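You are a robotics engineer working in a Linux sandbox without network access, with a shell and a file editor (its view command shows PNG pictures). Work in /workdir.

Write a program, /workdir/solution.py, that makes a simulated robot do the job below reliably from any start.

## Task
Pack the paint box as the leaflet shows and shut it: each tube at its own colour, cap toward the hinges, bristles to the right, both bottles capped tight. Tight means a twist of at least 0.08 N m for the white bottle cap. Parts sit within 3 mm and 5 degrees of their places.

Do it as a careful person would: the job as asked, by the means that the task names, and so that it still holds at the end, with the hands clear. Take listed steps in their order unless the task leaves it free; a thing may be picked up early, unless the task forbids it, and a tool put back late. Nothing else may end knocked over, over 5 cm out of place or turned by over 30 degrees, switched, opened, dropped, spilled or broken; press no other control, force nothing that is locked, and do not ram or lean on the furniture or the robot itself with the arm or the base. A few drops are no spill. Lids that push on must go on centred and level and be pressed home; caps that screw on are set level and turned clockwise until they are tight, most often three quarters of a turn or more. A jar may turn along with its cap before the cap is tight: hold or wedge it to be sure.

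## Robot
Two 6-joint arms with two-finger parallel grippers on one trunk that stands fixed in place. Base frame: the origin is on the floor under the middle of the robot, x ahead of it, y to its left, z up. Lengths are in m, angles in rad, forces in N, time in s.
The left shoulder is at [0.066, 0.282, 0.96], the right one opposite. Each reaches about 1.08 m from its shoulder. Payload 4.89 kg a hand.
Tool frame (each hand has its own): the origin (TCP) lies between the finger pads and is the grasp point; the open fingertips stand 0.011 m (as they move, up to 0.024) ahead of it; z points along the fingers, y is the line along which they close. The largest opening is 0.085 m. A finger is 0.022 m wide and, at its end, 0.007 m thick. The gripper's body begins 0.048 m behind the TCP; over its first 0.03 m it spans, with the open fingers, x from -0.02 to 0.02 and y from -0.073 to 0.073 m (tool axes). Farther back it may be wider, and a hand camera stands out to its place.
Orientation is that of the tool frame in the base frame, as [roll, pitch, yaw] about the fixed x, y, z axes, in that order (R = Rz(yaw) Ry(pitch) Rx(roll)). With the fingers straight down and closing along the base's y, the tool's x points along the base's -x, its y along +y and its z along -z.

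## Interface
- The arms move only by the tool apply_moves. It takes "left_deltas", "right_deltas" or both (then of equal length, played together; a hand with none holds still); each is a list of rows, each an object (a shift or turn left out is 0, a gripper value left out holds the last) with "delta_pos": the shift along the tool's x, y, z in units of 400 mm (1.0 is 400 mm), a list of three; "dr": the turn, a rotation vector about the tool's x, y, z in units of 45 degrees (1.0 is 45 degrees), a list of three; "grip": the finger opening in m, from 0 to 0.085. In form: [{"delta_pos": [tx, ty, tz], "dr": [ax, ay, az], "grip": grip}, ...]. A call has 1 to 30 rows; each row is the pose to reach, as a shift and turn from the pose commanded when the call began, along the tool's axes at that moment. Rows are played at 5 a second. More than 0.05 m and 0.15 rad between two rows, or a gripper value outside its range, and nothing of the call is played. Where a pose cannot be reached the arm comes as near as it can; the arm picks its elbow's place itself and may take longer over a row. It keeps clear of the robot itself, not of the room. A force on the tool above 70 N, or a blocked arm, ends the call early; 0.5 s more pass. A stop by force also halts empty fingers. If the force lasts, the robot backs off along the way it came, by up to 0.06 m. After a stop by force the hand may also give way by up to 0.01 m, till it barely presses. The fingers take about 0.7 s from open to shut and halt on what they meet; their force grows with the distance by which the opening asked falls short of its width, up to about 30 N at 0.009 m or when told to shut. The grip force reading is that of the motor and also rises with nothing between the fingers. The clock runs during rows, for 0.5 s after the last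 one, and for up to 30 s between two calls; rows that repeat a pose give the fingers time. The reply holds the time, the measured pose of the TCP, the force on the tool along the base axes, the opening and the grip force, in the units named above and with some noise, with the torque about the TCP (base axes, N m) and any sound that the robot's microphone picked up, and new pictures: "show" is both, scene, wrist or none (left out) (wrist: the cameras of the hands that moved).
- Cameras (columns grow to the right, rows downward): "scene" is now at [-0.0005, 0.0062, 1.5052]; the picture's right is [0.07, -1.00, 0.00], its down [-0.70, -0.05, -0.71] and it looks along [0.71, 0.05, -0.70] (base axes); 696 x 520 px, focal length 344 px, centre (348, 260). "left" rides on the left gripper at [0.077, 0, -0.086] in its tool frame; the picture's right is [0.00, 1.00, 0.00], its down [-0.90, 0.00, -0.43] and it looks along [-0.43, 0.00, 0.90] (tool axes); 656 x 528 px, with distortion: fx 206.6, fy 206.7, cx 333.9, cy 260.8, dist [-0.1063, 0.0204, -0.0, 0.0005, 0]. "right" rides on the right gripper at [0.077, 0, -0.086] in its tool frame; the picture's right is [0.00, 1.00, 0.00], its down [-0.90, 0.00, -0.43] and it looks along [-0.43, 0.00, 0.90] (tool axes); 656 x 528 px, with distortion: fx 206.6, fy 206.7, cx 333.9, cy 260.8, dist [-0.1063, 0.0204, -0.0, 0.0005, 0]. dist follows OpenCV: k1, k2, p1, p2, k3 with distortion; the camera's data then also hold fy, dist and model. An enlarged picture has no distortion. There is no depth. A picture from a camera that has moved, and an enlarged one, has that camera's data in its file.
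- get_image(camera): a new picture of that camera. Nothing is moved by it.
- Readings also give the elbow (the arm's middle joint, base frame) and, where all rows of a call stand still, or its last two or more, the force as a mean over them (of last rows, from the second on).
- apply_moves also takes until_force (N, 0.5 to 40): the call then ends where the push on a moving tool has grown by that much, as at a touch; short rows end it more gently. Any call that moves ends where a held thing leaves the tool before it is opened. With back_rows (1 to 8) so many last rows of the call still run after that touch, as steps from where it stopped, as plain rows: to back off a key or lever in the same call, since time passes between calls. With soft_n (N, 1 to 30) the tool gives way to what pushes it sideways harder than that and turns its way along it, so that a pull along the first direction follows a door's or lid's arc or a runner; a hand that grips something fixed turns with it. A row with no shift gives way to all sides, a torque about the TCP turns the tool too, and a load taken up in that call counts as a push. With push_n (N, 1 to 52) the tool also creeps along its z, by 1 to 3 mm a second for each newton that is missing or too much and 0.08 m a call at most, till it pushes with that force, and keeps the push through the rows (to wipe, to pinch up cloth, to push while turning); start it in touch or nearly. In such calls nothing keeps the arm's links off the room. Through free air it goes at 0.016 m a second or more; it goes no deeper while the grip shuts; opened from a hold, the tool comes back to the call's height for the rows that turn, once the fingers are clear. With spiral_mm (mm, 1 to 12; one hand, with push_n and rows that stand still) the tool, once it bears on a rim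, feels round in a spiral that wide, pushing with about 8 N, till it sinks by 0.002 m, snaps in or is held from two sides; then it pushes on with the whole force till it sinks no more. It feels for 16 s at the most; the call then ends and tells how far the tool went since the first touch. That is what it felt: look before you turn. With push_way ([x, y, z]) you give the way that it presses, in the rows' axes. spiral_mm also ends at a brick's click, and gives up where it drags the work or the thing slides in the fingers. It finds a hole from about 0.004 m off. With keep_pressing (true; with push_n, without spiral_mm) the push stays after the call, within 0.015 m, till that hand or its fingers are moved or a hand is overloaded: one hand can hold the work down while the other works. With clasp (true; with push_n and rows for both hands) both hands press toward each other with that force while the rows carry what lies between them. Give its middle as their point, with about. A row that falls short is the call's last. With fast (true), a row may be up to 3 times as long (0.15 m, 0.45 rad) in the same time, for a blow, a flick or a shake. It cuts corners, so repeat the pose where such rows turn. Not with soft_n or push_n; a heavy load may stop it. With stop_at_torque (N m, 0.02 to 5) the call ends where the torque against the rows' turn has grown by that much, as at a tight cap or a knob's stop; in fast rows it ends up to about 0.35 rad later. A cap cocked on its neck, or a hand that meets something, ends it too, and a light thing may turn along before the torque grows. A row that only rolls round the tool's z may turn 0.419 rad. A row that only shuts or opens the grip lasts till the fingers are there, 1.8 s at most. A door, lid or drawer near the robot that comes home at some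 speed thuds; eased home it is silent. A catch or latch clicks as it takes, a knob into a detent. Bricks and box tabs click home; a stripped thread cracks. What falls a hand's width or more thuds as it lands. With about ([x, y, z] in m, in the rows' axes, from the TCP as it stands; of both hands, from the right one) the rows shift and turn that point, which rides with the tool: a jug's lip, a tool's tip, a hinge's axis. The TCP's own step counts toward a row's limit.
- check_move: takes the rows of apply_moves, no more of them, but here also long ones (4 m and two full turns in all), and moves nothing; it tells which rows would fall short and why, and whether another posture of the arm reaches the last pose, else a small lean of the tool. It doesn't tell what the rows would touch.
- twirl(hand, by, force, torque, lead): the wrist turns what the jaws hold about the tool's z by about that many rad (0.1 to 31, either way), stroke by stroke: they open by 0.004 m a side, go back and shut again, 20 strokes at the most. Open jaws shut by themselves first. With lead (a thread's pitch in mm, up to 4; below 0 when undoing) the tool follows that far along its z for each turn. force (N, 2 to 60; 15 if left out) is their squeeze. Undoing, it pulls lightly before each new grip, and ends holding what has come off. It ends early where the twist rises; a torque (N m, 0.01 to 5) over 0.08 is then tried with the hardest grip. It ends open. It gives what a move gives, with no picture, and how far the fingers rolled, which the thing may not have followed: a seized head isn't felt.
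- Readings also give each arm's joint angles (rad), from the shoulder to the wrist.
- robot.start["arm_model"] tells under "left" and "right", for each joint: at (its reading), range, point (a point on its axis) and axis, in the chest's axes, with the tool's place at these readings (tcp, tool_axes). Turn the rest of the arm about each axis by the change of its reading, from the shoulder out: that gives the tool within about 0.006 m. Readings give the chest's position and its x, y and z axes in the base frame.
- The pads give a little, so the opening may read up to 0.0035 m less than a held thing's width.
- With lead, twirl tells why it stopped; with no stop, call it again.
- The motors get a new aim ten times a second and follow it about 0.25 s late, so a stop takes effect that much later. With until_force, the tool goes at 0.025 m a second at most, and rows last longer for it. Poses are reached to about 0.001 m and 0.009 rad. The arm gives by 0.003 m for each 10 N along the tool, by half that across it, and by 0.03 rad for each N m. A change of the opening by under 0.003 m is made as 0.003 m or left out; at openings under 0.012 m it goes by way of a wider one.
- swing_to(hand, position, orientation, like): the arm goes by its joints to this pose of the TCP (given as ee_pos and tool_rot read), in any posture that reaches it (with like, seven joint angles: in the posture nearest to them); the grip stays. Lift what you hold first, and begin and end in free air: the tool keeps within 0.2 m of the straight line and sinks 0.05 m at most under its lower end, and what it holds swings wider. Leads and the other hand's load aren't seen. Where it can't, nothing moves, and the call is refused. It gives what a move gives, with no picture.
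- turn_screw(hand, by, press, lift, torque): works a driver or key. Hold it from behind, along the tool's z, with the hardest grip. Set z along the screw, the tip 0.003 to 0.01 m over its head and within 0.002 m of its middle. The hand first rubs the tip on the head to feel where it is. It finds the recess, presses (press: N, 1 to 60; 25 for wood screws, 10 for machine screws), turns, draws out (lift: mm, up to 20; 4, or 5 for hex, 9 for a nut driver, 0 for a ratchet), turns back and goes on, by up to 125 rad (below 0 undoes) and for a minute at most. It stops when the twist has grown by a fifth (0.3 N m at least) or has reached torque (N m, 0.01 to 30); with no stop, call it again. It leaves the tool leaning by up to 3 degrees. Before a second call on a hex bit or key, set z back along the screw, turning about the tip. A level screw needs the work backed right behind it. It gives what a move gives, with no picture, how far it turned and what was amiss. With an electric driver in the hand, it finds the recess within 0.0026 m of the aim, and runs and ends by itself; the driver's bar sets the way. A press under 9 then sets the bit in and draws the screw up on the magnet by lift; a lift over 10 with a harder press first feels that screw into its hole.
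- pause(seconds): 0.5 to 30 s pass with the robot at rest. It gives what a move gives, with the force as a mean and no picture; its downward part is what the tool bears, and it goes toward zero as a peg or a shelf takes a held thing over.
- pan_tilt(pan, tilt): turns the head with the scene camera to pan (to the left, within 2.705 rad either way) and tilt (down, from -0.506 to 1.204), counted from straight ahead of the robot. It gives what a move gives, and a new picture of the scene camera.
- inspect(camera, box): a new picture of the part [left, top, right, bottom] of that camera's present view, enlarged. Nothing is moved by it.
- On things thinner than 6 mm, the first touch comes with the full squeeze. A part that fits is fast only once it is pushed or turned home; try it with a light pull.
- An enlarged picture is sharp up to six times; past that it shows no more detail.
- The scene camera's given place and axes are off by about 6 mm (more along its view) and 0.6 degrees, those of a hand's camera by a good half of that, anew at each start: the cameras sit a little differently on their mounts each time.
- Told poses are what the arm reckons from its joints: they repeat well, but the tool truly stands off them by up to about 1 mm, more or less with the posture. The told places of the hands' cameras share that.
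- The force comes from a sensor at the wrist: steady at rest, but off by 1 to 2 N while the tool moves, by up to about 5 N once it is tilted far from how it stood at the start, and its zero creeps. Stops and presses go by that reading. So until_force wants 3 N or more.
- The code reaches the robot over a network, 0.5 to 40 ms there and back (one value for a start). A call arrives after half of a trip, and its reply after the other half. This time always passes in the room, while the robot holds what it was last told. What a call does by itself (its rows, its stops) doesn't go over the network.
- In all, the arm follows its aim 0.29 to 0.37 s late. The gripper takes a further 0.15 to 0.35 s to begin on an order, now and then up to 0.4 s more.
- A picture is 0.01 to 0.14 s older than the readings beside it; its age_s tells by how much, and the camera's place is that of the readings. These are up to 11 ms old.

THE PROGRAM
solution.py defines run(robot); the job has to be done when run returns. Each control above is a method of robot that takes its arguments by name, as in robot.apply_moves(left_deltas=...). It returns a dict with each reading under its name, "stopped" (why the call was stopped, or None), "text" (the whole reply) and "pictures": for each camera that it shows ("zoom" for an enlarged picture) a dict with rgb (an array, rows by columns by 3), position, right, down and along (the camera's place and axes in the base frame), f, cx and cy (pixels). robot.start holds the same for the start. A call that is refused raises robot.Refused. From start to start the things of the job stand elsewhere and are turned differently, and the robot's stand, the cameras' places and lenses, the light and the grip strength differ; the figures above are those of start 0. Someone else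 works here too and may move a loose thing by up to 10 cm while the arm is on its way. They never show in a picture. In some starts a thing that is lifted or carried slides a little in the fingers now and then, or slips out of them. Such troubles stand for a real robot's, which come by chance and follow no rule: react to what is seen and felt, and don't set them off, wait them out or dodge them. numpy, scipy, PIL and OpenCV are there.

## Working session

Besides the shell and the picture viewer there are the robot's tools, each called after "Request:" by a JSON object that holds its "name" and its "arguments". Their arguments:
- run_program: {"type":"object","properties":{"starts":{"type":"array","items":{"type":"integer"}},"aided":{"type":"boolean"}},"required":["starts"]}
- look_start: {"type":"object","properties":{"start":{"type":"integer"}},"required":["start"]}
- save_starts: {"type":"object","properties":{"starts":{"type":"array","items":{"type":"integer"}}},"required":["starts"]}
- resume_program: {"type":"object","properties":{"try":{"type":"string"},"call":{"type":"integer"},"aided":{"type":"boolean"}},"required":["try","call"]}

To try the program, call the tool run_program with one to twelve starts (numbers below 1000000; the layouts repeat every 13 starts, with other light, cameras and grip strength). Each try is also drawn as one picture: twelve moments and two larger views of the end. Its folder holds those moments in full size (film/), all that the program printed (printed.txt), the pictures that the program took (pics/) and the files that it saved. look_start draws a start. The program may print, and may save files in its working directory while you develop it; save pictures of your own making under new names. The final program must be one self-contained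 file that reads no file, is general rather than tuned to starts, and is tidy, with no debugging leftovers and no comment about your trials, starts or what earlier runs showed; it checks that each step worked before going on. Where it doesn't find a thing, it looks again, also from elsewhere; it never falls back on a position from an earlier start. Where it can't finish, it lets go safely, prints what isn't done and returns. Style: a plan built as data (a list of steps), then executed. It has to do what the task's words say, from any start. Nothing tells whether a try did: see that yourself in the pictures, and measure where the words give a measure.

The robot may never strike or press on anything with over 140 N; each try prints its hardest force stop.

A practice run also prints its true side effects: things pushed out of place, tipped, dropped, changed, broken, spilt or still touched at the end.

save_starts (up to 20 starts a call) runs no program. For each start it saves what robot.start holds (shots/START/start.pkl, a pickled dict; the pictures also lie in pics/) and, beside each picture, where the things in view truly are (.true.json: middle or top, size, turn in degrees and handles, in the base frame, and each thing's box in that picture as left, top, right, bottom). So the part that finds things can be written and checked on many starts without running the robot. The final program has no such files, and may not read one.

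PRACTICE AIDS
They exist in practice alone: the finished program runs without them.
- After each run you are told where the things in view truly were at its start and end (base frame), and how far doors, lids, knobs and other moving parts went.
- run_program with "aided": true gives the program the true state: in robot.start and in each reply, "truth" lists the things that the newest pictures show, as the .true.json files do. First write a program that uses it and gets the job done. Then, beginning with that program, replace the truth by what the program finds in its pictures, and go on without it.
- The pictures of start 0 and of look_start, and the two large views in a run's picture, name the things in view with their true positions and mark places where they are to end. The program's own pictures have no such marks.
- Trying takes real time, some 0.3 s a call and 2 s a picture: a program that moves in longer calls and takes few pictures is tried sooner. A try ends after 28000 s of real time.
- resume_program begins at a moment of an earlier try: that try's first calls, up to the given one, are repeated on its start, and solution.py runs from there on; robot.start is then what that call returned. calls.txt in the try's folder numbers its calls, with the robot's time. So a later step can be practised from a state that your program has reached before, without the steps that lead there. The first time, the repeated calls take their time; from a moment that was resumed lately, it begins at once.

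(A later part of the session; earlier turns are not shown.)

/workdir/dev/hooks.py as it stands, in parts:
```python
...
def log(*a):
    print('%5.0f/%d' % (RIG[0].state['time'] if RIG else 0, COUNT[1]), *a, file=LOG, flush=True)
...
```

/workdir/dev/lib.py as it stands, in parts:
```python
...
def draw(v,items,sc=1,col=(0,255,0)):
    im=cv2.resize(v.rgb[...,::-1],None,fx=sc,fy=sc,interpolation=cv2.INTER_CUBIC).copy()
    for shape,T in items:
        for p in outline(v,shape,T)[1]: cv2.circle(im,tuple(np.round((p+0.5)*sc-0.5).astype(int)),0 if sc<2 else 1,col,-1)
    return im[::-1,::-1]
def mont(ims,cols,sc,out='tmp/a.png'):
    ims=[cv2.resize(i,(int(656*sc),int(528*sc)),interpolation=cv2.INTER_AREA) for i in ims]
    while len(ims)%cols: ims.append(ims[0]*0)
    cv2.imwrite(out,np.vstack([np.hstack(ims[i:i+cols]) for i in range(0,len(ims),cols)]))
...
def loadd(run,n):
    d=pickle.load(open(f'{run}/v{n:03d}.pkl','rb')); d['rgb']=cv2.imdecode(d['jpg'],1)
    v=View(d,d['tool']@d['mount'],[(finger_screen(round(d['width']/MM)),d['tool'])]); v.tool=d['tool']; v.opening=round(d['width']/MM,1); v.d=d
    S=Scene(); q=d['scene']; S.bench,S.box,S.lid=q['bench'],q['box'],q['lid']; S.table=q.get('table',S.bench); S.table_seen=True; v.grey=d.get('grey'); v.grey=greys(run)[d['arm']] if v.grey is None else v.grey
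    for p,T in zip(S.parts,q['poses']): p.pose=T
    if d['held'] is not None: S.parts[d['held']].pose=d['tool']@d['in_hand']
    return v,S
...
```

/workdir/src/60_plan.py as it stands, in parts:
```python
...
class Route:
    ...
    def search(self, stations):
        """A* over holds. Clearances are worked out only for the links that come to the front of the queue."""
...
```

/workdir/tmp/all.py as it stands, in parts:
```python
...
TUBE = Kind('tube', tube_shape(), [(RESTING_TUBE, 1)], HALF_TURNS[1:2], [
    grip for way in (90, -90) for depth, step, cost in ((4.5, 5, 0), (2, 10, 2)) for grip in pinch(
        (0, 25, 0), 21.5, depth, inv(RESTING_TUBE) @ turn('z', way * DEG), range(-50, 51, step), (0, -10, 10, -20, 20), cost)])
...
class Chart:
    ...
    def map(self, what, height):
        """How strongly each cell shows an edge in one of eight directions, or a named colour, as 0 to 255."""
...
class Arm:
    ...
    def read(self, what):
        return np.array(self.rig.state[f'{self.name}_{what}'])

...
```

```bash
cd /workdir && awk '/umber/{f=1} f' runs/039_start71/log.txt | cut -c1-210 | tail -n +1 | grep -n "" | sed -n '1,400p' | awk '/STEP 9|step 9|== 9/{g=1} {print}' | tail -120
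```

```text
1:  280/211 == step 9 lay the umber tube in its slot
2:  280/211 route umber tube 0s l(0.90,0.36) y-0 l-0/-35 o12 c0.8 | l(0.89,-0.17) y-0 l-0/-35 o3 c2.8
3:  285/215   settled v59 umber tube [84, 84, 83] [-0.2  0.2 -0.7 -0.   0.1  0.4]
4:  285/215     err [ 0.5 -1.4  0. ]
5:  290/218   feel -0.3 [ 0.4 -0.  -0.3] [ 0.4 -0.6  0.4]
6:  291/219   jaws 20.4 -> 21.1 0.7 [-0.1 -0.3  0.1]
7:  293/221   jaws 33.5 -> 34.1 0.0 [-0.1 -0.3 -0.1]
8:  295/222   jaws 20.1 -> 20.9 2.8 [ 0.  -0.3  0.1]
9:  297/224 route umber tube 1s l(0.77,0.21) y45 l25/-25 o6 c0.9 | r(0.77,0.21) y45 l14/-14 o12 c0.4 | r(0.89,-0.17) y-0 l-0/-20 o3 c1.2
10:  307/226    > apply_moves stopped in row 25 (left hand): touch
11:  307/226   feel 0.3 [0.4 0.2 0.3] [ 0.1 -1.2  0.3]
12:  308/227   jaws 26.9 -> 26.4 0.1 [ 0.5 -1.   0.3]
13:  309/228 route umber tube 0s r(0.77,0.21) y45 l14/-14 o12 c0.4 | r(0.89,-0.17) y-0 l-0/-20 o3 c1.2
14:  315/230   jaws 85.0 -> 85.2 0.0 [ 0.6 -0.1 -0.4]
15:  320/234   settled v61 umber tube [85, 85, 85] [-1.2  1.1 -0.4 -0.   0.   0.1]
16:  320/234     err [-0.3  1.6  0.4]
17:  327/239   feel 0.4 [0.1 0.8 0.4] [ 0.8 -0.7  0.1]
18:  328/240   jaws 20.4 -> 20.9 2.6 [ 0.5 -0.9  0.4]
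19:  330/242 route umber tube 0s r(0.89,-0.17) y-0 l-0/-20 o3 c1.1
20:  334/244   box v62 True [-1.5 -0.7  1.4 -0.  -0.   0.2]
21:  334/245   load v63 [30, 39] [ 14.9  -0.2  -1.2  -0.  -15.9  -0.3] err [-14.8 -36.5  43. ]
22:  334/245 route umber tube 11s 
23:  357/247   feel -0.9 [-0.5  0.8 -0.9] [ 0.1 -0.2  0. ]
24:  359/248   jaws 26.9 -> 27.1 0.0 [0.1 0.  0.2]
25:  360/249 TROUBLE there is no way to move the umber tube [85, 85] [30, 39]
26:  368/256   box v66 True [-0.2  1.1 -1.4  0.   0.  -0. ]
27:  368/256   find_near v66 umber tube [85, 85, 85, 85] False 
28:  387/266   box v70 True [ 1.3 -0.9  1.8 -0.  -0.  -0.1]
29:  387/266   found v70 ('umber tube', False)
30:  407/276   box v74 True [-0.1 -0.2 -0.3  0.  -0.   0. ]
31:  407/276   found v74 ('umber tube', [670.0, -408.0, 759.0])
32:  407/276 route umber tube 1s r(0.67,-0.43) y-96 l-5/1 o12 c0.3 | r(0.89,-0.17) y0 l-0/-5 o3 c0.9
33:  418/280   settled v76 umber tube [12, 12, 12] [-1.4  0.8 -1.9 -0.9  7.6  0.6]
34:  418/280 TROUBLE the umber tube is not where it was [12, 12] [27, 27]
35:  427/283   jaws 85.0 -> 85.2 0.1 [ 1.2 -1.2 -0.1]
36:  440/292   box v80 True [-0.3  0.2  0.7 -0.   0.   0. ]
37:  440/292   found v80 ('umber tube', False)
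38:  454/298   box v83 True [-1.   0.2 -1.8  0.  -0.   0.1]
39:  454/298   find_near v83 umber tube [10, 10, 12, 13] False 
40:  473/308   box v87 True [ 1.3 -0.1  1.2 -0.   0.  -0.1]
41:  473/308   found v87 ('umber tube', False)
42:  494/318   box v91 True [-0.   0.3 -0.6  0.  -0.   0. ]
43:  494/318   found v91 ('umber tube', [671.0, -383.0, 759.0])
44:  494/318 route umber tube 4s 
45:  494/318   drag None
46:  494/318 TROUBLE there is no way to move the umber tube [16, 15] [23, 21]
47:  522/329   box v95 True [-0.  -0.3  1.2  0.   0.1 -0. ]
48:  522/329   found v95 ('umber tube', False)
49:  534/335   box v98 True [-2.1  1.6 -3.5 -0.  -0.   0.1]
50:  534/335   find_near v98 umber tube [12, 13, 13, 13] False 
51:  554/345   box v102 True [ 2.  -1.8  3.9 -0.   0.  -0.1]
52:  554/345   found v102 ('umber tube', False)
53:  576/355   box v106 True [-0.1  0.1 -1.  -0.  -0.  -0. ]
54:  576/355   found v106 ('umber tube', [932.0, -455.0, 759.0])
55:  576/355 route umber tube 2s 
56:  576/355   drag ('right', array([ 933.8, -457.8,  796.6,  180. ,    0. ,   89.9]), array([-44.9,  78. ,   0. ]))
57:  588/359   settled v108 umber tube [0, 13, 12] [ 1.9 -3.6  0.5  0.  -0.4 -2.6]
58:  588/359 TROUBLE the umber tube is not where it was [13, 12] [28, 26]
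59:  596/362   jaws 85.0 -> 85.2 0.1 [ 1.2 -0.9  0.1]
60:  611/371   box v112 True [-0.2  0.4  0.5  0.   0.   0. ]
61:  611/371   found v112 ('umber tube', [970.0, 132.0, 759.0])
62:  611/371 route umber tube 1s 
63:  611/371   drag None
64:  611/371 TROUBLE there is no way to move the umber tube [5, 13] [9, 20]
65:  629/377   box v114 True [ 2.1  0.3 -1.6 -0.  -0.  -0. ]
66:  629/377   find_near v114 umber tube [13, 15, 21, 27] False 
67:  644/386   box v118 True [-1.  -0.2  0.1  0.   0.   0. ]
68:  644/386   found v118 ('umber tube', False)
69:  665/396   box v122 True [-0.5 -0.4  0.6 -0.   0.   0. ]
70:  665/396   found v122 ('umber tube', [665.0, -428.0, 759.0])
71:  665/396 route umber tube 1s r(0.66,-0.41) y105 l5/1 o7 c1.5 | r(0.89,-0.17) y-0 l0/-5 o3 c0.9
72:  676/400   settled v124 umber tube [8, 9, 9] [ 3.  -3.9  0.6 -0.  -0.3 -1.9]
73:  676/400 TROUBLE the umber tube is not where it was [9, 9] [16, 15]
74:  682/403   jaws 85.0 -> 85.2 0.0 [ 2.5 -0.5 -0.5]
75:  697/412   box v128 True [-0.8  0.4  1.3  0.   0.   0.1]
76:  697/412   found v128 ('umber tube', False)
77:  711/418   box v131 True [-0.2  0.1 -1.7 -0.  -0.   0. ]
78:  711/418   find_near v131 umber tube [14, 14, 15, 15] False 
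79:  730/428   box v135 True [ 0.7 -0.4  0.9 -0.   0.   0.1]
80:  730/428   found v135 ('umber tube', False)
81:  750/438   box v139 True [ 0.4 -0.4  0.3  0.  -0.  -0.1]
82:  750/438   found v139 ('umber tube', False)
83:  750/438 TROUBLE the umber tube is not in its place [15, 10] [21, 11]
```

```bash
cd /workdir && sed -n '238,250p' runs/039_start71/calls.txt | cut -c1-330; echo; awk '/== step 9/{f=1} f' runs/039_start79/log.txt | cut -c1-230 | head -90
```

```text
238 324.9 s apply_moves
239 326.9 s apply_moves
240 328.3 s apply_moves
241 329.3 s pause
242 330.5 s apply_moves
243 334.1 s apply_moves
244 334.1 s inspect
245 334.6 s inspect
246 351.8 s apply_moves
247 357.4 s apply_moves
248 358.8 s apply_moves
249 359.7 s apply_moves
250 361.2 s pause

  277/203 == step 9 lay the umber tube in its slot
  277/203 route umber tube 1s 
  277/203   drag None
  277/203 TROUBLE there is no way to move the umber tube [77, 88] [79, 88]
  289/210   box v58 False [0. 0. 0. 0. 0. 0.]
  289/210   find_near v58 umber tube [10, 18, 19, 21] [909.  460.2 744.6   8.   -0.5 105.1] err [ 0.  -0.8 -1.4]
  289/210 route umber tube 1s 
  289/210   drag ('left', array([908.9, 457.2, 782.6, 180. ,   0. ,  88.5]), array([ 0.8, 30. ,  0. ]))
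  302/214   settled v60 umber tube [89, 89, 88] [ 0.5  0.2  1.8 -0.1  0.5 -0.1]
  302/214     err [-0.1 -0.3  0.4]
  306/216    > apply_moves stopped in row 11 (left hand): touch
  306/216   feel 10.6 [-0.  -0.  10.6] [-0.1  0.1  0.3]
  312/217   press [-0.2 -0.2 -4.5] [-0.5 -0.3  4. ] [-0.1 -0.   0. ]
  314/220   settled v61 umber tube [88, 88, 88] [-0.9  0.6 -0.1 -0.  -0.  -0. ]
  314/220     err [ 0.3 -0.4  0.4]
  314/220 route umber tube 3s l(0.89,0.48) y15 l0/0 o12 c0.0 | l(0.78,0.27) y-136 l0/-0 o6 c0.5 | r(0.78,0.27) y44 l17/-18 o12 c0.8 | r(0.89,-0.12) y-1 l-1/-25 o3 c1.4
  323/224   settled v63 umber tube [84, 84, 84] [-0.4  0.6 -0.3  0.   0.   0. ]
  323/224     err [-0.2 -1.   0.2]
  327/227   feel -0.5 [ 0.  -0.3 -0.5] [ 0.   0.9 -0.7]
  329/228   jaws 21.0 -> 21.6 1.9 [ 0.   0.6 -0.9]
  331/230 route umber tube 2s l(0.78,0.27) y-136 l-0/0 o6 c0.5 | r(0.78,0.27) y44 l17/-18 o12 c0.8 | r(0.89,-0.12) y-1 l-1/-25 o3 c1.4
  344/232   feel -1.1 [ 1.2 -0.5 -1.1] [-0.4  0.7 -0.5]
  346/233   jaws 27.6 -> 28.1 0.0 [-0.1  0.5 -0.4]
  347/234 route umber tube 1s r(0.78,0.27) y44 l17/-18 o12 c0.8 | r(0.89,-0.12) y-1 l-1/-25 o3 c1.4
  354/236   jaws 85.0 -> 85.3 0.2 [-1.1  1.4 -0.4]
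  359/240   settled v65 umber tube [2, 2, 2] [ 2.5 -3.4  0.5 -0.  -0.3 -2. ]
  359/240 TROUBLE the umber tube is not where it was [2, 2] [3, 3]
  367/243   jaws 85.0 -> 84.8 0.1 [ 1.   0.6 -0.4]
  375/249   box v68 True [ 1.1 -0.2 -0.2  0.  -0.   0.2]
  375/249   find_near v68 umber tube [84, 84, 84, 88] [872.3 134.9 762.3   7.7  -1.  -91.7] err [ 2.3 -1.1 -1.7]
  375/249 seated umber tube False [5] [-251.5    1.    -1.    -0.2   -1.    -0.3] err [ 2.3 -1.1 -1.7]
  375/249 route umber tube 2s 
  375/249   drag ('left', array([873.9, 137.5, 800.2, 180. ,   0. ,  88.7]), array([-10.4, -17.1,   0. ]))
  388/253   box v70 True [-1.2  0.2  2.4 -0.   0.  -0.1]
  388/253   settled v70 umber tube [68, 70, 85] [-0.8 -1.9  0.2  0.2  1.   0.3]
  388/253     err [0.9 0.9 0.7]
  392/255    > apply_moves stopped in row 10 (left hand): touch
  392/255   feel 11.7 [ 1.1 -0.4 11.7] [-0.7  0.4  0.9]
  398/256   press [ 0.   0.7 -6.4] [0.1 1.7 4.1] [-0.1  0.  -0. ]
  402/261   box v72 True [ 0.7 -0.6 -1.7 -0.  -0.  -0.2]
  402/261   settled v72 umber tube [11, 23, 26] [-8.2  0.8 -0.1  0.  -0.3 -2. ]
  402/261 TROUBLE the umber tube is not where it was [23, 26] [39, 44]
  412/268   box v75 True [-0.  -0.   0.1  0.  -0.   0. ]
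  412/268   find_near v75 umber tube [16, 23, 26, 26] False 
  430/277   box v79 True [ 0.2  0.8  0.6 -0.   0.   0.1]
  430/277   found v79 ('umber tube', [885.0, 443.0, 759.0])
  430/277 route umber tube 1s l(0.87,0.43) y-133 l-7/21 o12 c4.0 | l(0.89,-0.11) y0 l-10/-20 o3 c4.0
  444/280 TROUBLE no clear way for the left arm [17, 13] [28, 21]
  446/281 route umber tube 1s l(0.87,0.43) y47 l-7/21 o12 c3.6 | l(0.89,-0.11) y-180 l-10/-20 o3 c4.5
  454/284 TROUBLE no clear way for the left arm [17, 13] [28, 21]
  456/285 route umber tube 1s l(0.87,0.43) y-133 l-7/21 o12 c6.0 | l(0.89,-0.11) y0 l-10/-20 o3 c4.0
  464/288 TROUBLE no clear way for the left arm [17, 13] [28, 21]
  466/289 route umber tube 1s l(0.87,0.43) y47 l-7/21 o12 c5.6 | l(0.89,-0.11) y-180 l-10/-20 o3 c4.5
  474/292 TROUBLE no clear way for the left arm [17, 13] [28, 21]
  476/293 route umber tube 1s l(0.87,0.43) y-133 l-7/21 o12 c8.0 | l(0.89,-0.11) y0 l-10/-20 o3 c4.0
  484/296 TROUBLE no clear way for the left arm [17, 13] [28, 21]
  486/297 route umber tube 1s l(0.87,0.43) y47 l-7/21 o12 c7.6 | l(0.89,-0.11) y-180 l-10/-20 o3 c4.5
  494/300 TROUBLE no clear way for the left arm [17, 13] [28, 21]
  496/301 route umber tube 6s l(0.87,0.43) y-135 l-0/0 o12 c0.5 | l(0.79,0.25) y-1 l0/0 o6 c0.0 | l(0.78,0.25) y-1 l-1/-30 o12 c0.6 | l(0.88,-0.12) y-1 l-1/-30 o3 c1.7
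  510/306   settled v87 umber tube [37, 55, 55] [-1.3 -4.7 -0.4  8.3 -5.3 -0.1]
  510/306     err [0.3 0.6 0.6]
  510/306 route umber tube 5s l(0.88,0.43) y-136 l1/6 o12 c0.5 | l(0.79,0.25) y-1 l0/5 o6 c0.0 | l(0.78,0.25) y-1 l-1/-30 o12 c0.6 | l(0.88,-0.12) y-1 l-1/-30 o3 c1.7
  518/310   settled v89 umber tube [74, 74, 74] [-0.3  0.3 -1.8  3.3 24.9 -0. ]
  518/310     err [-0.2 -0.1 -1. ]
  518/310 route umber tube 5s l(0.87,0.43) y-128 l-10/-16 o12 c0.7 | l(0.79,0.25) y-1 l0/15 o6 c0.2 | l(0.78,0.25) y-1 l-1/-30 o12 c0.6 | l(0.88,-0.12) y-1 l-1/-30 o3 c1.7
  526/314   settled v91 umber tube [69, 69, 69] [-0.  -0.3 -0.3  0.2  1.7  0.1]
  526/314     err [ 0.1 -0.1 -1.4]
  531/317   feel 0.2 [0.2 0.5 0.1] [-0.9  2.   0.7]
  532/318   jaws 20.6 -> 20.8 0.0 [-0.5  1.7  0.8]
  535/320   jaws 33.5 -> 33.5 0.0 [-0.9  1.9  1. ]
  536/321   jaws 20.3 -> 20.8 0.1 [-0.7  1.8  1. ]
  539/323   jaws 33.5 -> 33.5 0.1 [-0.8  1.9  1.2]
  540/324   jaws 20.1 -> 20.4 1.3 [-1.   1.8  1. ]
  543/326 route umber tube 2s l(0.79,0.25) y-1 l0/15 o6 c0.2 | l(0.78,0.25) y-1 l-1/-30 o12 c0.6 | l(0.88,-0.12) y-1 l-1/-30 o3 c1.7
  556/328   feel -0.1 [-0.4  0.3 -0.1] [ 0.8  0.1 -0.4]
  557/329   jaws 26.4 -> 26.8 0.0 [ 0.8  0.  -0.1]
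  558/330 route umber tube 1s l(0.78,0.25) y-1 l-1/-30 o12 c0.6 | l(0.88,-0.12) y-1 l-1/-30 o3 c1.7
  562/334   settled v93 umber tube [2, 2, 2] [ 4.8  8.  -1.1 -0.   0.1  1. ]
  562/334 TROUBLE the umber tube is not where it was [2, 2] [3, 3]
  572/341   box v96 True [-0.   0.3 -1.5  0.  -0.1  0.3]
  572/341   find_near v96 umber tube [15, 16, 19, 69] False 
  589/350   box v100 True [-0.5  0.5  1.2 -0.  -0.  -0.3]
  589/350   found v100 ('umber tube', [886.0, 444.0, 759.0])
  589/350 route umber tube 6s l(0.87,0.43) y-132 l0/0 o12 c0.5 | l(0.87,0.25) y-1 l0/0 o6 c0.0 | l(0.86,0.25) y-1 l-1/-30 o12 c0.6 | l(0.88,-0.12) y-1 l-1/-30 o3 c1.7
  609/355   settled v102 umber tube [68, 58, 68] [-1.5 -3.4 -2.3 11.5 12.4  0.8]
  609/355     err [-0.3 -0.2 -1.1]
  609/355 route umber tube 5s l(0.87,0.43) y-128 l-9/-8 o12 c0.6 | l(0.87,0.25) y-1 l0/10 o6 c0.1 | l(0.86,0.25) y-1 l-1/-30 o12 c0.6 | l(0.88,-0.12) y-1 l-1/-30 o3 c1.7
  618/359   settled v104 umber tube [72, 72, 72] [-0.1 -0.2 -0.3  0.   6.1 -0.5]
  618/359     err [-0.1 -0.3 -1.4]
  621/361   feel 0.4 [-0.1  0.3  0.3] [-1.3  1.5  1.4]
```

```bash
cd /workdir && cat > dev/t82.py <<'EOF'
exec(open('dev/lib.py').read())
ims=[]
for n in (61,62,63):
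    v,S=loadd('runs/039_start71',n); ims.append(draw(v,[(TUBE.shape,S.tubes['umber'].pose)])); print(v.d['arm'],v.d['width'],[(a['centre']) for a in v.d['truth'] if 'umber' in a['name']])
mont(ims,3,.8)
EOF
python3 dev/t82.py
```

```text
right 0.0331 [[0.76, 0.199, 0.758]]
right 0.0204 [[0.85, 0.066, 0.78]]
left 0.0852 [[0.85, 0.066, 0.78]]
```

```bash
cd /workdir && awk '/== step 9/{f=1} f' runs/039_start79/log.txt | cut -c1-200 | tail -n +91; ls; cat notes* 2>/dev/null | head -40
```

```text
  623/362   jaws 21.0 -> 20.8 0.0 [-1.1  1.1  1. ]
  625/364   jaws 33.5 -> 33.5 0.0 [-0.5  1.2  1.1]
  627/365   jaws 20.7 -> 20.8 0.1 [-1.1  1.1  1.1]
  629/367   jaws 33.5 -> 33.5 0.1 [-0.9  1.3  1.2]
  631/368   jaws 20.5 -> 20.8 0.0 [-0.7  1.5  1.3]
  633/370   jaws 33.5 -> 33.5 0.0 [-0.7  1.5  1. ]
  635/371   jaws 20.2 -> 20.8 0.0 [-1.   1.2  1. ]
  637/373   jaws 33.5 -> 33.5 0.0 [-0.7  1.3  1. ]
  639/374   jaws 19.9 -> 20.4 1.4 [-0.9  1.3  1.2]
  641/376 route umber tube 3s l(0.87,0.25) y-1 l0/10 o6 c0.1 | l(0.86,0.25) y-1 l-1/-30 o12 c0.6 | l(0.88,-0.12) y-1 l-1/-30 o3 c1.7
  654/378   feel 0.1 [-0.1  0.1  0.1] [1.2 1.1 0.3]
  656/379   jaws 26.4 -> 26.4 0.0 [ 1.3  1.3 -0.2]
  657/380 TROUBLE the umber tube is not in its place [72, 72] [72, 72]
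  662/382   jaws 85.0 -> 85.3 0.1 [-0.4  1.5  1.2]
dev
pics
runs
shots
solution.py
src
start0
tmp
```

```bash
cd /workdir && python3 - <<'EOF'
import glob,re,collections
rows=[]
for f in sorted(glob.glob('runs/0[23]*/log.txt')):
    step=None; L=open(f).read().split('\n'); seq=[]
    for l in L:
        m=re.search(r'== step (\d+)',l)
        if m: step=int(m.group(1))
        m=re.search(r'jaws ([\d.]+) -> ([\d.]+) ([\d.]+)',l)
        if m and step and 2<=step<=9 and 10<float(m.group(1))<23: rows.append((f[5:-8],step,*map(float,m.groups())))
import numpy as np
A=np.array([r[2:] for r in rows]); print(len(A))
print(np.histogram(A[:,2],[0,.3,.7,1,1.3,1.6,2,3,4,5,6,7,8,10,15,30]))
for r in rows:
    if r[4]>6: print(r)
for lo in np.arange(-.3,1.6,.2):
    k=(A[:,1]-A[:,0]>=lo)&(A[:,1]-A[:,0]<lo+.2)
    if k.any(): print('%.1f'%lo,k.sum(),np.percentile(A[k,2],[5,50,95]).round(1))
EOF
```

```text
692
(array([ 98,  96,  66,  34,  34,  71, 212,  31,   2,   0,   0,   0,  17,
        31,   0]), array([ 0. ,  0.3,  0.7,  1. ,  1.3,  1.6,  2. ,  3. ,  4. ,  5. ,  6. ,
        7. ,  8. , 10. , 15. , 30. ]))
('020_start1', 9, 17.0, 20.8, 14.7)
('020_start1', 9, 17.0, 20.3, 14.4)
('021_start16', 2, 17.0, 20.7, 12.3)
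('021_start16', 3, 17.0, 21.3, 13.9)
('021_start16', 4, 17.0, 21.3, 13.8)
('021_start16', 5, 17.0, 20.7, 12.5)
('021_start16', 6, 17.0, 20.7, 11.4)
('021_start16', 7, 17.0, 19.9, 11.3)
('021_start16', 8, 17.0, 20.7, 13.1)
('021_start16', 9, 17.0, 20.7, 11.2)
('021_start21', 2, 17.0, 21.3, 12.0)
('021_start21', 3, 17.0, 20.9, 12.4)
('021_start21', 4, 17.0, 21.3, 12.5)
('021_start21', 4, 17.0, 21.3, 11.4)
('021_start21', 5, 17.0, 21.3, 9.8)
('021_start21', 6, 17.0, 21.3, 11.2)
('021_start21', 7, 17.0, 21.3, 12.4)
('021_start21', 8, 17.0, 21.3, 11.2)
('021_start21', 9, 17.0, 20.9, 10.5)
('021_start25', 2, 17.0, 19.9, 8.8)
('021_start25', 3, 17.0, 19.9, 9.6)
('022_start26', 2, 17.0, 20.7, 13.6)
('022_start26', 3, 17.0, 20.4, 12.7)
('022_start26', 4, 17.0, 20.4, 11.9)
('022_start26', 5, 17.0, 20.7, 12.5)
('022_start26', 6, 17.0, 20.7, 12.3)
('022_start26', 7, 17.0, 20.4, 13.3)
('022_start26', 8, 17.0, 20.4, 10.2)
('022_start26', 9, 17.0, 20.4, 14.1)
('022_start29', 2, 17.0, 19.3, 8.7)
('022_start29', 3, 17.0, 19.3, 9.5)
('022_start29', 4, 17.0, 19.3, 11.5)
('022_start37', 2, 17.0, 19.8, 9.8)
('022_start37', 3, 17.0, 20.5, 12.0)
('022_start37', 4, 17.0, 20.5, 11.6)
('022_start37', 5, 17.0, 19.8, 9.9)
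('022_start37', 6, 17.0, 19.8, 11.6)
('022_start37', 7, 17.0, 19.8, 9.0)
('022_start37', 8, 17.0, 19.8, 9.1)
('022_start37', 9, 17.0, 19.8, 11.4)
('022_start38', 2, 17.0, 19.9, 9.5)
('022_start38', 3, 17.0, 20.4, 9.3)
('022_start38', 4, 17.0, 19.9, 9.2)
('022_start38', 5, 17.0, 20.4, 8.2)
('022_start38', 6, 17.0, 19.9, 8.7)
('022_start38', 7, 17.0, 19.5, 8.2)
('022_start38', 8, 17.0, 20.4, 8.0)
('022_start38', 9, 17.0, 20.4, 8.5)
-0.3 10 [0.  0.1 0.2]
-0.1 13 [0.  0.1 1.3]
0.1 17 [0.  0.1 1.5]
0.3 130 [0.  0.5 2.3]
0.5 199 [0.1 1.7 2.8]
0.7 207 [0.2 1.3 3. ]
0.9 67 [0.5 2.2 3.2]
1.1 51 [1.6 2.3 3. ]
1.3 8 [2.1 2.3 3.1]
```

```bash
cd /workdir; grep -n -i "tube" src/25_shapes.py src/20_hand.py
```

```text
src/25_shapes.py:60:def tube_shape():
src/25_shapes.py:61:    """A paint tube, with its cap toward y."""
src/25_shapes.py:145:RESTING_TUBE = turn('x', 7.9 * DEG)
src/25_shapes.py:146:TUBE = Kind('tube', tube_shape(), [(RESTING_TUBE, 1)], HALF_TURNS[1:2], [
src/25_shapes.py:148:        (0, 25, 0), 21.5, depth, inv(RESTING_TUBE) @ turn('z', way * DEG), range(-50, 51, step), (0, -10, 10, -20, 20), cost)])
```

```bash
cd /workdir && cat > dev/t82.py <<'EOF'
exec(open('dev/lib.py').read())
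ims=[]
for n in (60,61,63,87,91,104):
    v,S=loadd('runs/039_start79',n); ims.append(draw(v,[])); print(n,v.d['arm'],v.d['width'],[(a['centre'],a.get('turn'),a.get('size')) for a in v.d['truth'] if 'umber' in a['name']])
mont(ims,3,.75)
EOF
python3 dev/t82.py; sed -n 58,72p src/25_shapes.py; sed -n 143,150p src/25_shapes.py; sed -n 226,234p runs/039_start79/calls.txt; cat runs/039_start79/printed.txt | head -3; ls runs/039_start79/film
```

```text
60 left 0.0 [([0.909, 0.461, 0.746], None, [0.029, 0.087, 0.02])]
61 left 0.0 [([0.909, 0.49, 0.746], None, [0.029, 0.087, 0.02])]
63 left 0.034 [([0.909, 0.49, 0.746], None, [0.029, 0.087, 0.02])]
87 left 0.0335 [([0.889, 0.445, 0.757], None, [0.029, 0.087, 0.02])]
91 left 0.0335 [([0.889, 0.445, 0.757], None, [0.029, 0.087, 0.02])]
104 left 0.0335 [([0.889, 0.446, 0.757], None, [0.029, 0.087, 0.02])]


def tube_shape():
    """A paint tube, with its cap toward y."""
    def at(y):
        part = (y + 41) / 68.1
        return y, 14.6 - 4.6 * part, 0.6 + 9.4 * part

    return Shape([block((-14.6, 14.6), (-43.9, -41), (-0.6, 0.6), 'any'), lathe(1, 'paint', at(-41), at(-23.1)),
                  lathe(1, 'label', at(-23.1), at(-9.8)), lathe(1, 'paint', at(-9.8), at(27.1)),
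                  lathe(1, 'any', (27.1, 10), (32.1, 4.1)), lathe(1, 'black', (32.1, 6.3), (42.8, 5.7))], 1.5 * MM)


def bottle_shape():
    body = [(i * half, j * half, z) for half, z in ((15, -25), (16, -24), (16, 8.2), (13.1, 12.8))
MAT = Kind('mat', Shape([block((-429, 429), (-159, 159), (-12, 0), 'mat')], 4 * MM), [(LEVEL, 2)])
BOX = Kind('box', box_shape(), [(LEVEL, 1)])
RESTING_TUBE = turn('x', 7.9 * DEG)
TUBE = Kind('tube', tube_shape(), [(RESTING_TUBE, 1)], HALF_TURNS[1:2], [
    grip for way in (90, -90) for depth, step, cost in ((4.5, 5, 0), (2, 10, 2)) for grip in pinch(
        (0, 25, 0), 21.5, depth, inv(RESTING_TUBE) @ turn('z', way * DEG), range(-50, 51, step), (0, -10, 10, -20, 20), cost)])
BAR_ROLLS = [side * roll for side in (-1, 1) for roll in (7, 14, 17, 20, 23, 26, 29)]
BAR = Kind('keeper bar', Shape([bevelled((151, 6, 7), 1.1, 'beech')]), [(LEVEL, 2), (ROLLED, 2)], HALF_TURNS, [
226 325.4 s apply_moves
227 327.4 s apply_moves
228 328.9 s apply_moves
229 330.0 s pause
230 331.2 s apply_moves
231 338.6 s apply_moves
232 344.2 s apply_moves
233 345.5 s apply_moves
234 346.8 s apply_moves
there is no way to move the umber tube
the umber tube is not where it was
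the umber tube is not where it was
00_0s.png
01_49s.png
02_72s.png
03_100s.png
04_126s.png
05_159s.png
06_200s.png
07_250s.png
08_321s.png
09_440s.png
10_555s.png
11_662s.png
```

View /workdir/tmp/a.png

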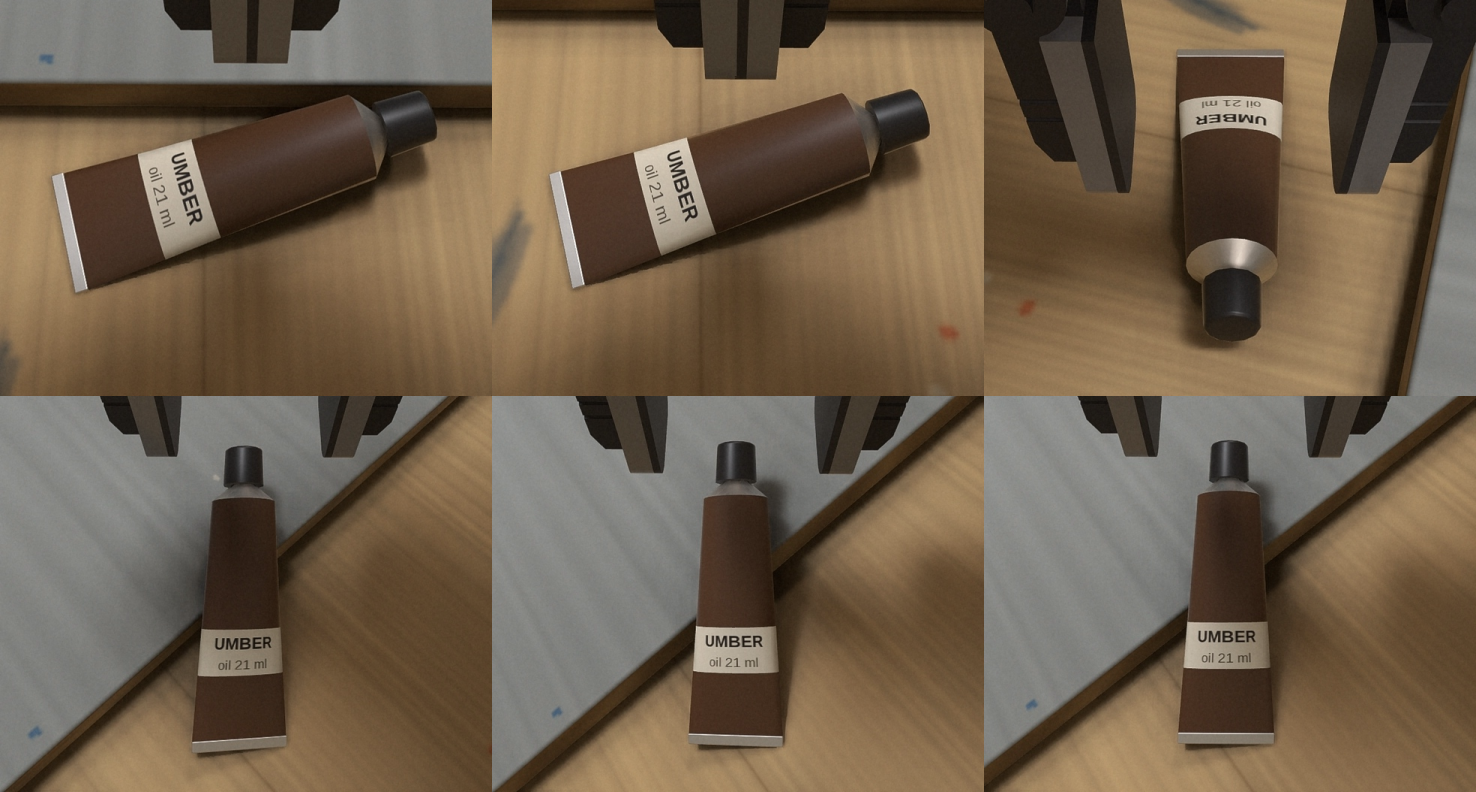

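```bash
cd /workdir && ls -lt dev | awk '{print $8,$9}' | tr '\n' ';' | cut -c1-2500; echo; grep -l -i "squeez\|gripper_force" dev/*.py | tr '\n' ' '; echo; ls runs | tr '\n' ' '
```

```text
 ;01:27 t82.py;00:19 t81.py;23:09 t80.py;23:07 t79.py;23:05 t78.py;23:04 t77.py;23:03 t76.py;23:02 t75.py;22:59 t74.py;22:58 t73.py;22:56 t72.py;22:53 t71.py;22:52 t70.py;21:27 t63.py;21:25 t62.py;21:25 t61.py;21:24 t60.py;21:23 t59.py;21:23 t58.py;20:39 t57.py;20:39 surv.py;20:39 lib.py;20:39 hooks.py;20:38 t56.py;20:35 t55.py;20:34 t54.py;20:30 mem.py;19:39 rep.sh;19:03 t53.py;18:19 t52.py;17:54 t51.py;17:53 t50.py;13:10 upto.sh;13:08 t34.py;13:07 t33.py;13:05 t32.py;12:27 t31.py;12:26 t30.py;12:24 t29.py;12:17 t28.py;12:15 t27.py;12:15 t26.py;12:14 t25.py;11:43 t24.py;11:42 t23.py;11:41 t22.py;11:03 t14.py;10:47 x4.py;10:37 x3.py;10:22 x2.py;10:20 t21.py;09:58 t20.py;09:58 ed.py;09:55 t19.py;09:54 t18.py;09:54 sv.py;09:38 res.sh;09:29 x1.py;09:29 build.sh;09:24 t17.py;09:21 t16.py;08:54 t15.py;08:42 t12.py;08:40 t13.py;08:36 t11.py;08:35 t10.py;08:35 t9.py;08:34 t8.py;08:32 pk2png.py;08:30 e2.py;08:21 t7.py;08:18 t6.py;08:17 t5.py;08:17 t4.py;08:17 t3.py;08:16 pfit.py;08:12 build0.sh;08:12 e1.py;08:12 rig0.py;08:10 t2.py;08:09 t1.py;08:09 meas.py;08:09 m0.py;08:04 tri.py;08:03 ba.py;08:02 mont.py;07:59 xlib.py;

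dev/hooks.py dev/rig0.py dev/xlib.py 
002_start1 003_start1 004_start2 005_start2 006_start2 007_start2 008_start11 008_start2 009_start0 009_start1 009_start10 009_start11 009_start12 009_start3 009_start4 009_start5 009_start6 009_start7 009_start8 009_start9 010_start2 011_start2 012_start0 012_start4 012_start5 012_start6 013_start4 014_start4 015_start4 016_start4 017_start0 017_start4 017_start5 017_start6 018_start1 018_start11 018_start7 018_start8 019_start1 019_start12 019_start3 019_start8 020_start1 021_start16 021_start21 021_start24 021_start25 022_start26 022_start29 022_start37 022_start38 023_start29 024_start29 025_start29 026_start29 027_start26 028_start29 028_start40 028_start41 028_start43 029_start43 030_start40 031_start29 032_start29 033_start40 033_start43 034_start43 035_start40 035_start43 035_start44 035_start45 035_start46 035_start47 035_start48 035_start49 036_start46 036_start47 036_start49 036_start50 036_start51 036_start52 036_start54 036_start55 037_start50 037_start51 037_start53 037_start60 037_start61 037_start63 037_start64 037_start76 038_start53 038_start59 038_start60 038_start61 038_start63 038_start64 038_start67 038_start68 039_start53 039_start65 039_start66 039_start69 039_start70 039_start71 039_start75 039_start79 
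```

```bash
cd /workdir && for r in 023_start29 024_start29 025_start29 026_start29 027_start26; do echo "--- $r"; awk '/dev hooks/{f=1} f' runs/$r/solution.py | awk '/find_table|refit_lid/{g=1;next} g' | head -40 | cut -c1-200; cat runs/$r/printed.txt | head -20 | cut -c1-200; grep jaws runs/$r/log.txt | head -14 | cut -c1-100; done 2>&1 | head -190
```

```text
--- 023_start29
  144/88   jaws 23.0 -> 23.2 0.2 [ 0.  -0.2  0.3]
  146/90   jaws 20.0 -> 28.8 1.0 [ 0.2 -0.4  0.3]
  148/92   jaws 17.0 -> 17.3 0.8 [ 0.2 -0.2  0.2]
  152/94   jaws 14.0 -> 16.4 11.9 [ 0.  -0.1  0.5]
  155/96   jaws 11.0 -> 14.0 16.2 [ 0.  -0.1  0.4]
  157/98   jaws 33.5 -> 34.0 0.1 [ 0.1 -0.1  0.5]
  167/107   jaws 25.0 -> 24.8 0.1 [-0.2  0.2  0.6]
  170/109   jaws 22.0 -> 22.0 0.1 [-0.2  0.1  0.6]
  172/111   jaws 19.0 -> 20.9 7.8 [-0.2  0.1  0.7]
  175/113   jaws 16.0 -> 17.6 8.2 [-0.2  0.2  0.8]
  178/115   jaws 13.0 -> 15.7 15.0 [-0.5  0.2  0.6]
  181/117   jaws 10.0 -> 12.8 14.5 [-0.2  0.1  0.5]
  184/119   jaws 33.5 -> 33.7 0.1 [0.1 0.1 0.6]
  194/128   jaws 24.0 -> 23.6 0.1 [0.1 0.1 0.4]
--- 024_start29
  144/88   jaws 23.0 -> 23.2 0.0 [0.1 0.  0.3]
  146/90   jaws 20.0 -> 17.6 28.4 [-0.4 -0.1  0.5]
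  151/96   jaws 33.5 -> 33.1 0.1 [0.1 0.5 0.7]
  161/105   jaws 23.0 -> 23.2 0.1 [0.  0.  0.5]
  163/107   jaws 20.0 -> 18.0 29.4 [-0.2  0.   1. ]
  168/113   jaws 33.5 -> 33.7 0.1 [0.2 0.  0.4]
  178/122   jaws 0.0 -> 6.8 41.0 [0.1 0.  0.4]
  185/128   jaws 33.5 -> 34.0 0.1 [0.  0.2 0.4]
  194/137   jaws 19.0 -> 21.2 6.9 [0.2 0.2 0.6]
  200/143   jaws 33.5 -> 33.7 0.0 [ 0.2 -0.2  0.5]
  212/154   jaws 20.0 -> 21.2 4.9 [0.1 0.3 0.7]
  219/160   jaws 33.5 -> 33.7 0.0 [-0.1  0.2  0.6]
  225/164   jaws 85.0 -> 85.1 0.2 [ 0.4  0.6 -0.1]
--- 025_start29
  190/117   jaws 33.5 -> 33.1 0.1 [-0.1  0.2  0.4]
  245/152   jaws 33.5 -> 33.7 0.0 [-0.1 -0.1  0.4]
  301/187   jaws 33.5 -> 33.1 0.0 [-0.1  0.4  0.7]
  357/222   jaws 33.5 -> 34.0 0.0 [0.  0.1 0.5]
  410/257   jaws 33.5 -> 33.7 0.0 [-0.2 -0.1  0.8]
  416/260   jaws 85.0 -> 85.1 0.0 [0.5 0.6 0. ]
--- 026_start29
  193/126   jaws 33.5 -> 33.7 0.0 [-0.3  0.4  0.4]
  250/170   jaws 33.5 -> 34.0 0.1 [0.1 0.4 0.7]
  311/217   jaws 33.5 -> 33.7 0.0 [0.3 0.4 0.8]
  369/264   jaws 33.5 -> 34.0 0.0 [-0.1  0.2  0.4]
  428/311   jaws 33.5 -> 34.0 0.2 [-0.4  0.1  0.8]
  434/314   jaws 85.0 -> 85.1 0.0 [-0.2  0.7 -0.1]
--- 027_start26
the left arm was stopped: stopped in row 10 (left hand): the held thing left the tool; the commanded pose is now the measured one
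  676/441   jaws -0.4 -> 8.4 38.6 [ 0.2 -0.4  0.5]
  742/473   jaws -0.4 -> 8.7 37.6 [ 0.3 -0.1  0.4]
  791/508   jaws 14.7 -> 14.3 0.0 [ 0.5 -0.4  0.2]
  806/519   jaws -0.4 -> 8.7 37.8 [ 0.3 -1.5  0.3]
  822/532   jaws 11.5 -> 11.5 0.1 [ 0.2 -1.1  0.3]
  836/542   jaws 34.0 -> 40.0 22.1 [-0.3  2.8  4.4]
  849/546   jaws 60.0 -> 60.8 0.0 [-1.6  2.9  2.1]
  856/551   jaws 85.0 -> 85.1 0.1 [-0.7  0.6 -0.3]
```

```bash
cd /workdir && for r in 023_start29 024_start29 025_start29 026_start29; do echo "--- $r"; grep -v "^RESUME = \|^import" runs/$r/solution.py | tail -32 | cut -c1-220 | grep -v "^wrap\|RESUME\|^    def logged\|snapshot" | tail -24; done; grep -v "box v\|route\|settled\|feel\| err \|stopped" runs/026_start29/log.txt | cut -c1-260 | head -40
```

```text
--- 023_start29
        def f(pk, *a):
        return f
    steps = [(w, logged(i, w, act), *a) for i, (w, act, *a) in enumerate(_plan0(scene))]
_pinit = Packer.__init__
def _resumed(self, robot):
        class R:
            def __getattr__(s, n): return getattr(robot, n)
            a.aim, a.mount, a.held, a.in_hand, a.held_width = aim, mount, None if held is None else S.parts[held], in_hand, w
    else: _pinit(self, robot)
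Packer.__init__ = _resumed
def _exp(pk):
    S = pk.scene
    ramps = {'orange': [23, 20, 17, 14, 11], 'crimson': [25, 22, 19, 16, 13, 10], 'violet': [24, 21, 18, 15, 12], 'blue': [17, 14, 11], 'umber': [15, 12]}
    for name, ramp in ramps.items():
        part = S.tubes[name]
        hold = Route(S, pk.rig.arms, part, _plan0(S)[5][3].stations(S.box)).holds()[0]
        pk.grasp = lambda *a: None
        pk.take(part, hold); arm = hold.arm
        arm.steer(hold.backed(0.028), 0.7 * MM); arm.feel(hold.tool, 5)
        for o in ramp:
            arm.jaws(o * MM)
            pk.rig.call('pause', seconds=0.5); log('     then', round(arm.width * 1000, 2), arm.read('gripper_force'))
        arm.jaws(hold.opening); arm.move(hold.backed()); arm.look(part.corners())
def plan(scene): return [('x', _exp)]
--- 024_start29
        class R:
            def __getattr__(s, n): return getattr(robot, n)
            a.aim, a.mount, a.held, a.in_hand, a.held_width = aim, mount, None if held is None else S.parts[held], in_hand, w
    else: _pinit(self, robot)
Packer.__init__ = _resumed
def _exp(pk):
    S = pk.scene
    ramps = {'crimson': [23, 20], 'orange': [23, 20], 'violet': [0], 'blue': [19], 'umber': [20]}
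    for name, ramp in ramps.items():
        part = S.tubes[name]
        hold = Route(S, pk.rig.arms, part, _plan0(S)[5][3].stations(S.box)).holds()[0]
        pk.grasp = lambda *a: None
        pk.take(part, hold); arm = hold.arm
        if name == 'violet':
            hold.tool = shift(*part.pose[:3, 1] * 0.0195) @ hold.tool
        arm.steer(hold.backed(0.028), 0.7 * MM); arm.feel(hold.tool, 5)
        for o in ramp:
            arm.jaws(o * MM)
            pk.rig.call('pause', seconds=0.5); log('     then', round(arm.width * 1000, 2), arm.read('gripper_force'))
        arm.look(part.corners())
        arm.play(arm.path(hold.backed())); log('     lifted', round(arm.width * 1000, 2), arm.read('gripper_force')); arm.look(part.corners(hold.backed() @ inv(hold.tool) @ part.pose))
        arm.feel(hold.tool, 4)
        arm.jaws(hold.opening); arm.move(hold.backed()); arm.look(part.corners())
def plan(scene): return [('x', _exp)]
--- 025_start29
    else: _pinit(self, robot)
Packer.__init__ = _resumed
def _exp(pk):
    S = pk.scene
    ramps = {'orange': 19, 'crimson': 18, 'violet': 17, 'blue': 19.5, 'umber': 20}
    for name, o in ramps.items():
        part = S.tubes[name]
        hold = Route(S, pk.rig.arms, part, _plan0(S)[5][3].stations(S.box)).holds()[0]
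        pk.grasp = lambda *a: None
        pk.take(part, hold); arm = hold.arm
        arm.steer(hold.backed(0.028), 0.7 * MM); arm.feel(hold.tool, 5); out = []
        for k in range(12):
            arm.play([arm.aim] * 2, (33.5, 28.5, 25.5)[k % 3] * MM)
            arm.play([arm.aim] * 2, o * MM); out.append('%.1f/%.0f' % (arm.width * 1000, arm.read('gripper_force')))
        log(name, o, *out)
        arm.held, arm.held_width, arm.in_hand = part, arm.width, hold.grip.centred(inv(arm.pose) @ part.pose)
        try:
            up = shift(z=0.08) @ hold.tool
            arm.move(up, shift(y=-0.2) @ up, up, hold.backed()); part.pose = arm.pose @ arm.in_hand
            pk.check_load(arm, [arm.look(part.corners())])
        except Trouble: pass
        arm.feel(hold.tool, 4); arm.held = None
        arm.jaws(hold.opening); arm.move(hold.backed())
def plan(scene): return [('x', _exp)]
--- 026_start29
_pinit = Packer.__init__
def _resumed(self, robot):
        class R:
            def __getattr__(s, n): return getattr(robot, n)
            a.aim, a.mount, a.held, a.in_hand, a.held_width = aim, mount, None if held is None else S.parts[held], in_hand, w
    else: _pinit(self, robot)
Packer.__init__ = _resumed
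def _exp(pk):
    S = pk.scene
    ramps = {'orange': 19, 'crimson': 18, 'violet': 17, 'blue': 19.5, 'umber': 20}
    for name, o in ramps.items():
        part = S.tubes[name]
        hold = Route(S, pk.rig.arms, part, _plan0(S)[5][3].stations(S.box)).holds()[0]
        pk.grasp = lambda *a: None
        pk.take(part, hold); arm = hold.arm
        arm.steer(hold.backed(0.028), 0.7 * MM); arm.feel(hold.tool, 5); out = []
        P = apply(inv(arm.pose) @ part.pose, part.shape.points); P = P[(np.abs(P[:, 0]) < .011) & (P[:, 2] < tip_ahead(.021))]; log('predicted', np.ptp(P[:, 1]) * 1000)
        for k in range(12):
            arm.play([arm.aim] * 2, (33.5, 28.5, 25.5, 23.7)[k % (4 if name == 'umber' else 3)] * MM); w = arm.width; t = pk.rig.state['time']
            arm.play([arm.aim], o * MM); out.append('%.1f>%.1f/%.0f(%.1fs)' % (w * 1000, arm.width * 1000, arm.read('gripper_force'), pk.rig.state['time'] - t))
            pk.rig.call('pause', seconds=0.5); out[-1] += '%.1f/%.0f' % (arm.width * 1000, arm.read('gripper_force'))
        log(name, o, *out)
        arm.jaws(hold.opening); arm.move(hold.backed())
def plan(scene): return [('x', _exp)]
  144/89 predicted 21.495479256765364
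  191/125 orange 19 33.1>20.3/9(1.5s)20.3/8 28.8>20.9/5(1.3s)20.9/6 25.2>19.6/0(2.0s)19.6/1 33.1>19.6/1(1.7s)19.6/1 28.4>19.6/0(1.3s)19.6/0 25.6>19.6/0(1.1s)19.6/0 33.7>19.6/0(1.3s)19.6/0 28.4>19.3/2(1.7s)19.3/3 25.2>19.6/1(1.5s)19.6/1 33.1>19.6/0(1.3s)19.6/1 
  193/126   jaws 33.5 -> 33.7 0.0 [-0.3  0.4  0.4]
  201/133 predicted 21.49547077491153
  249/169 crimson 18 33.7>26.5/1(2.5s)18.0/0 28.8>18.0/0(1.3s)18.0/0 25.9>18.0/0(1.4s)18.0/0 34.0>18.0/0(1.3s)18.0/0 28.8>18.0/0(1.3s)18.0/0 25.9>18.0/0(1.3s)18.0/0 34.0>18.0/0(1.3s)18.0/0 28.8>18.0/0(1.3s)18.0/0 25.9>18.0/0(1.3s)18.0/0 34.0>18.0/0(1.3s)18.0/0
  250/170   jaws 33.5 -> 34.0 0.1 [0.1 0.4 0.7]
  262/180 predicted 21.295771315996213
  309/216 violet 17 34.0>18.4/7(2.1s)18.4/7 28.8>18.7/5(1.1s)18.7/4 25.2>25.6/0(2.4s)17.6/0 33.7>17.6/0(1.3s)17.6/0 28.4>17.6/0(1.5s)17.6/0 25.6>17.6/0(1.1s)17.6/0 33.7>17.6/0(1.3s)17.6/0 28.4>17.6/0(1.1s)17.6/0 25.6>17.6/0(1.3s)17.6/0 33.7>17.6/0(1.5s)17.6/0 
  311/217   jaws 33.5 -> 33.7 0.0 [0.3 0.4 0.8]
  322/227 predicted 21.49513989560202
  368/263 blue 19.5 33.7>26.5/1(2.0s)20.0/0 28.8>20.0/0(1.3s)20.0/0 25.9>20.0/0(1.1s)20.0/0 34.0>20.0/0(1.3s)20.0/0 28.8>20.0/0(1.3s)20.0/0 25.9>20.0/0(1.1s)20.0/0 34.0>20.0/0(1.3s)20.0/0 28.8>20.0/0(1.3s)20.0/0 25.9>20.0/0(1.3s)20.0/0 34.0>20.0/0(1.3s)20.0/0 
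  369/264   jaws 33.5 -> 34.0 0.0 [-0.1  0.2  0.4]
  381/274 predicted 21.495361126364784
  427/310 umber 20 34.0>21.2/3(1.4s)21.2/4 28.8>21.2/4(1.3s)21.2/4 25.9>21.2/4(1.3s)21.2/4 23.9>21.2/4(1.6s)21.2/4 34.0>21.2/4(1.3s)21.2/4 28.8>21.2/4(1.3s)21.2/4 25.9>21.2/4(1.3s)21.2/4 23.9>21.2/4(1.6s)21.2/4 34.0>21.2/4(1.3s)21.2/4 28.8>21.2/4(1.3s)21.2/4 2
  428/311   jaws 33.5 -> 34.0 0.2 [-0.4  0.1  0.8]
  434/314   jaws 85.0 -> 85.1 0.0 [-0.2  0.7 -0.1]
```

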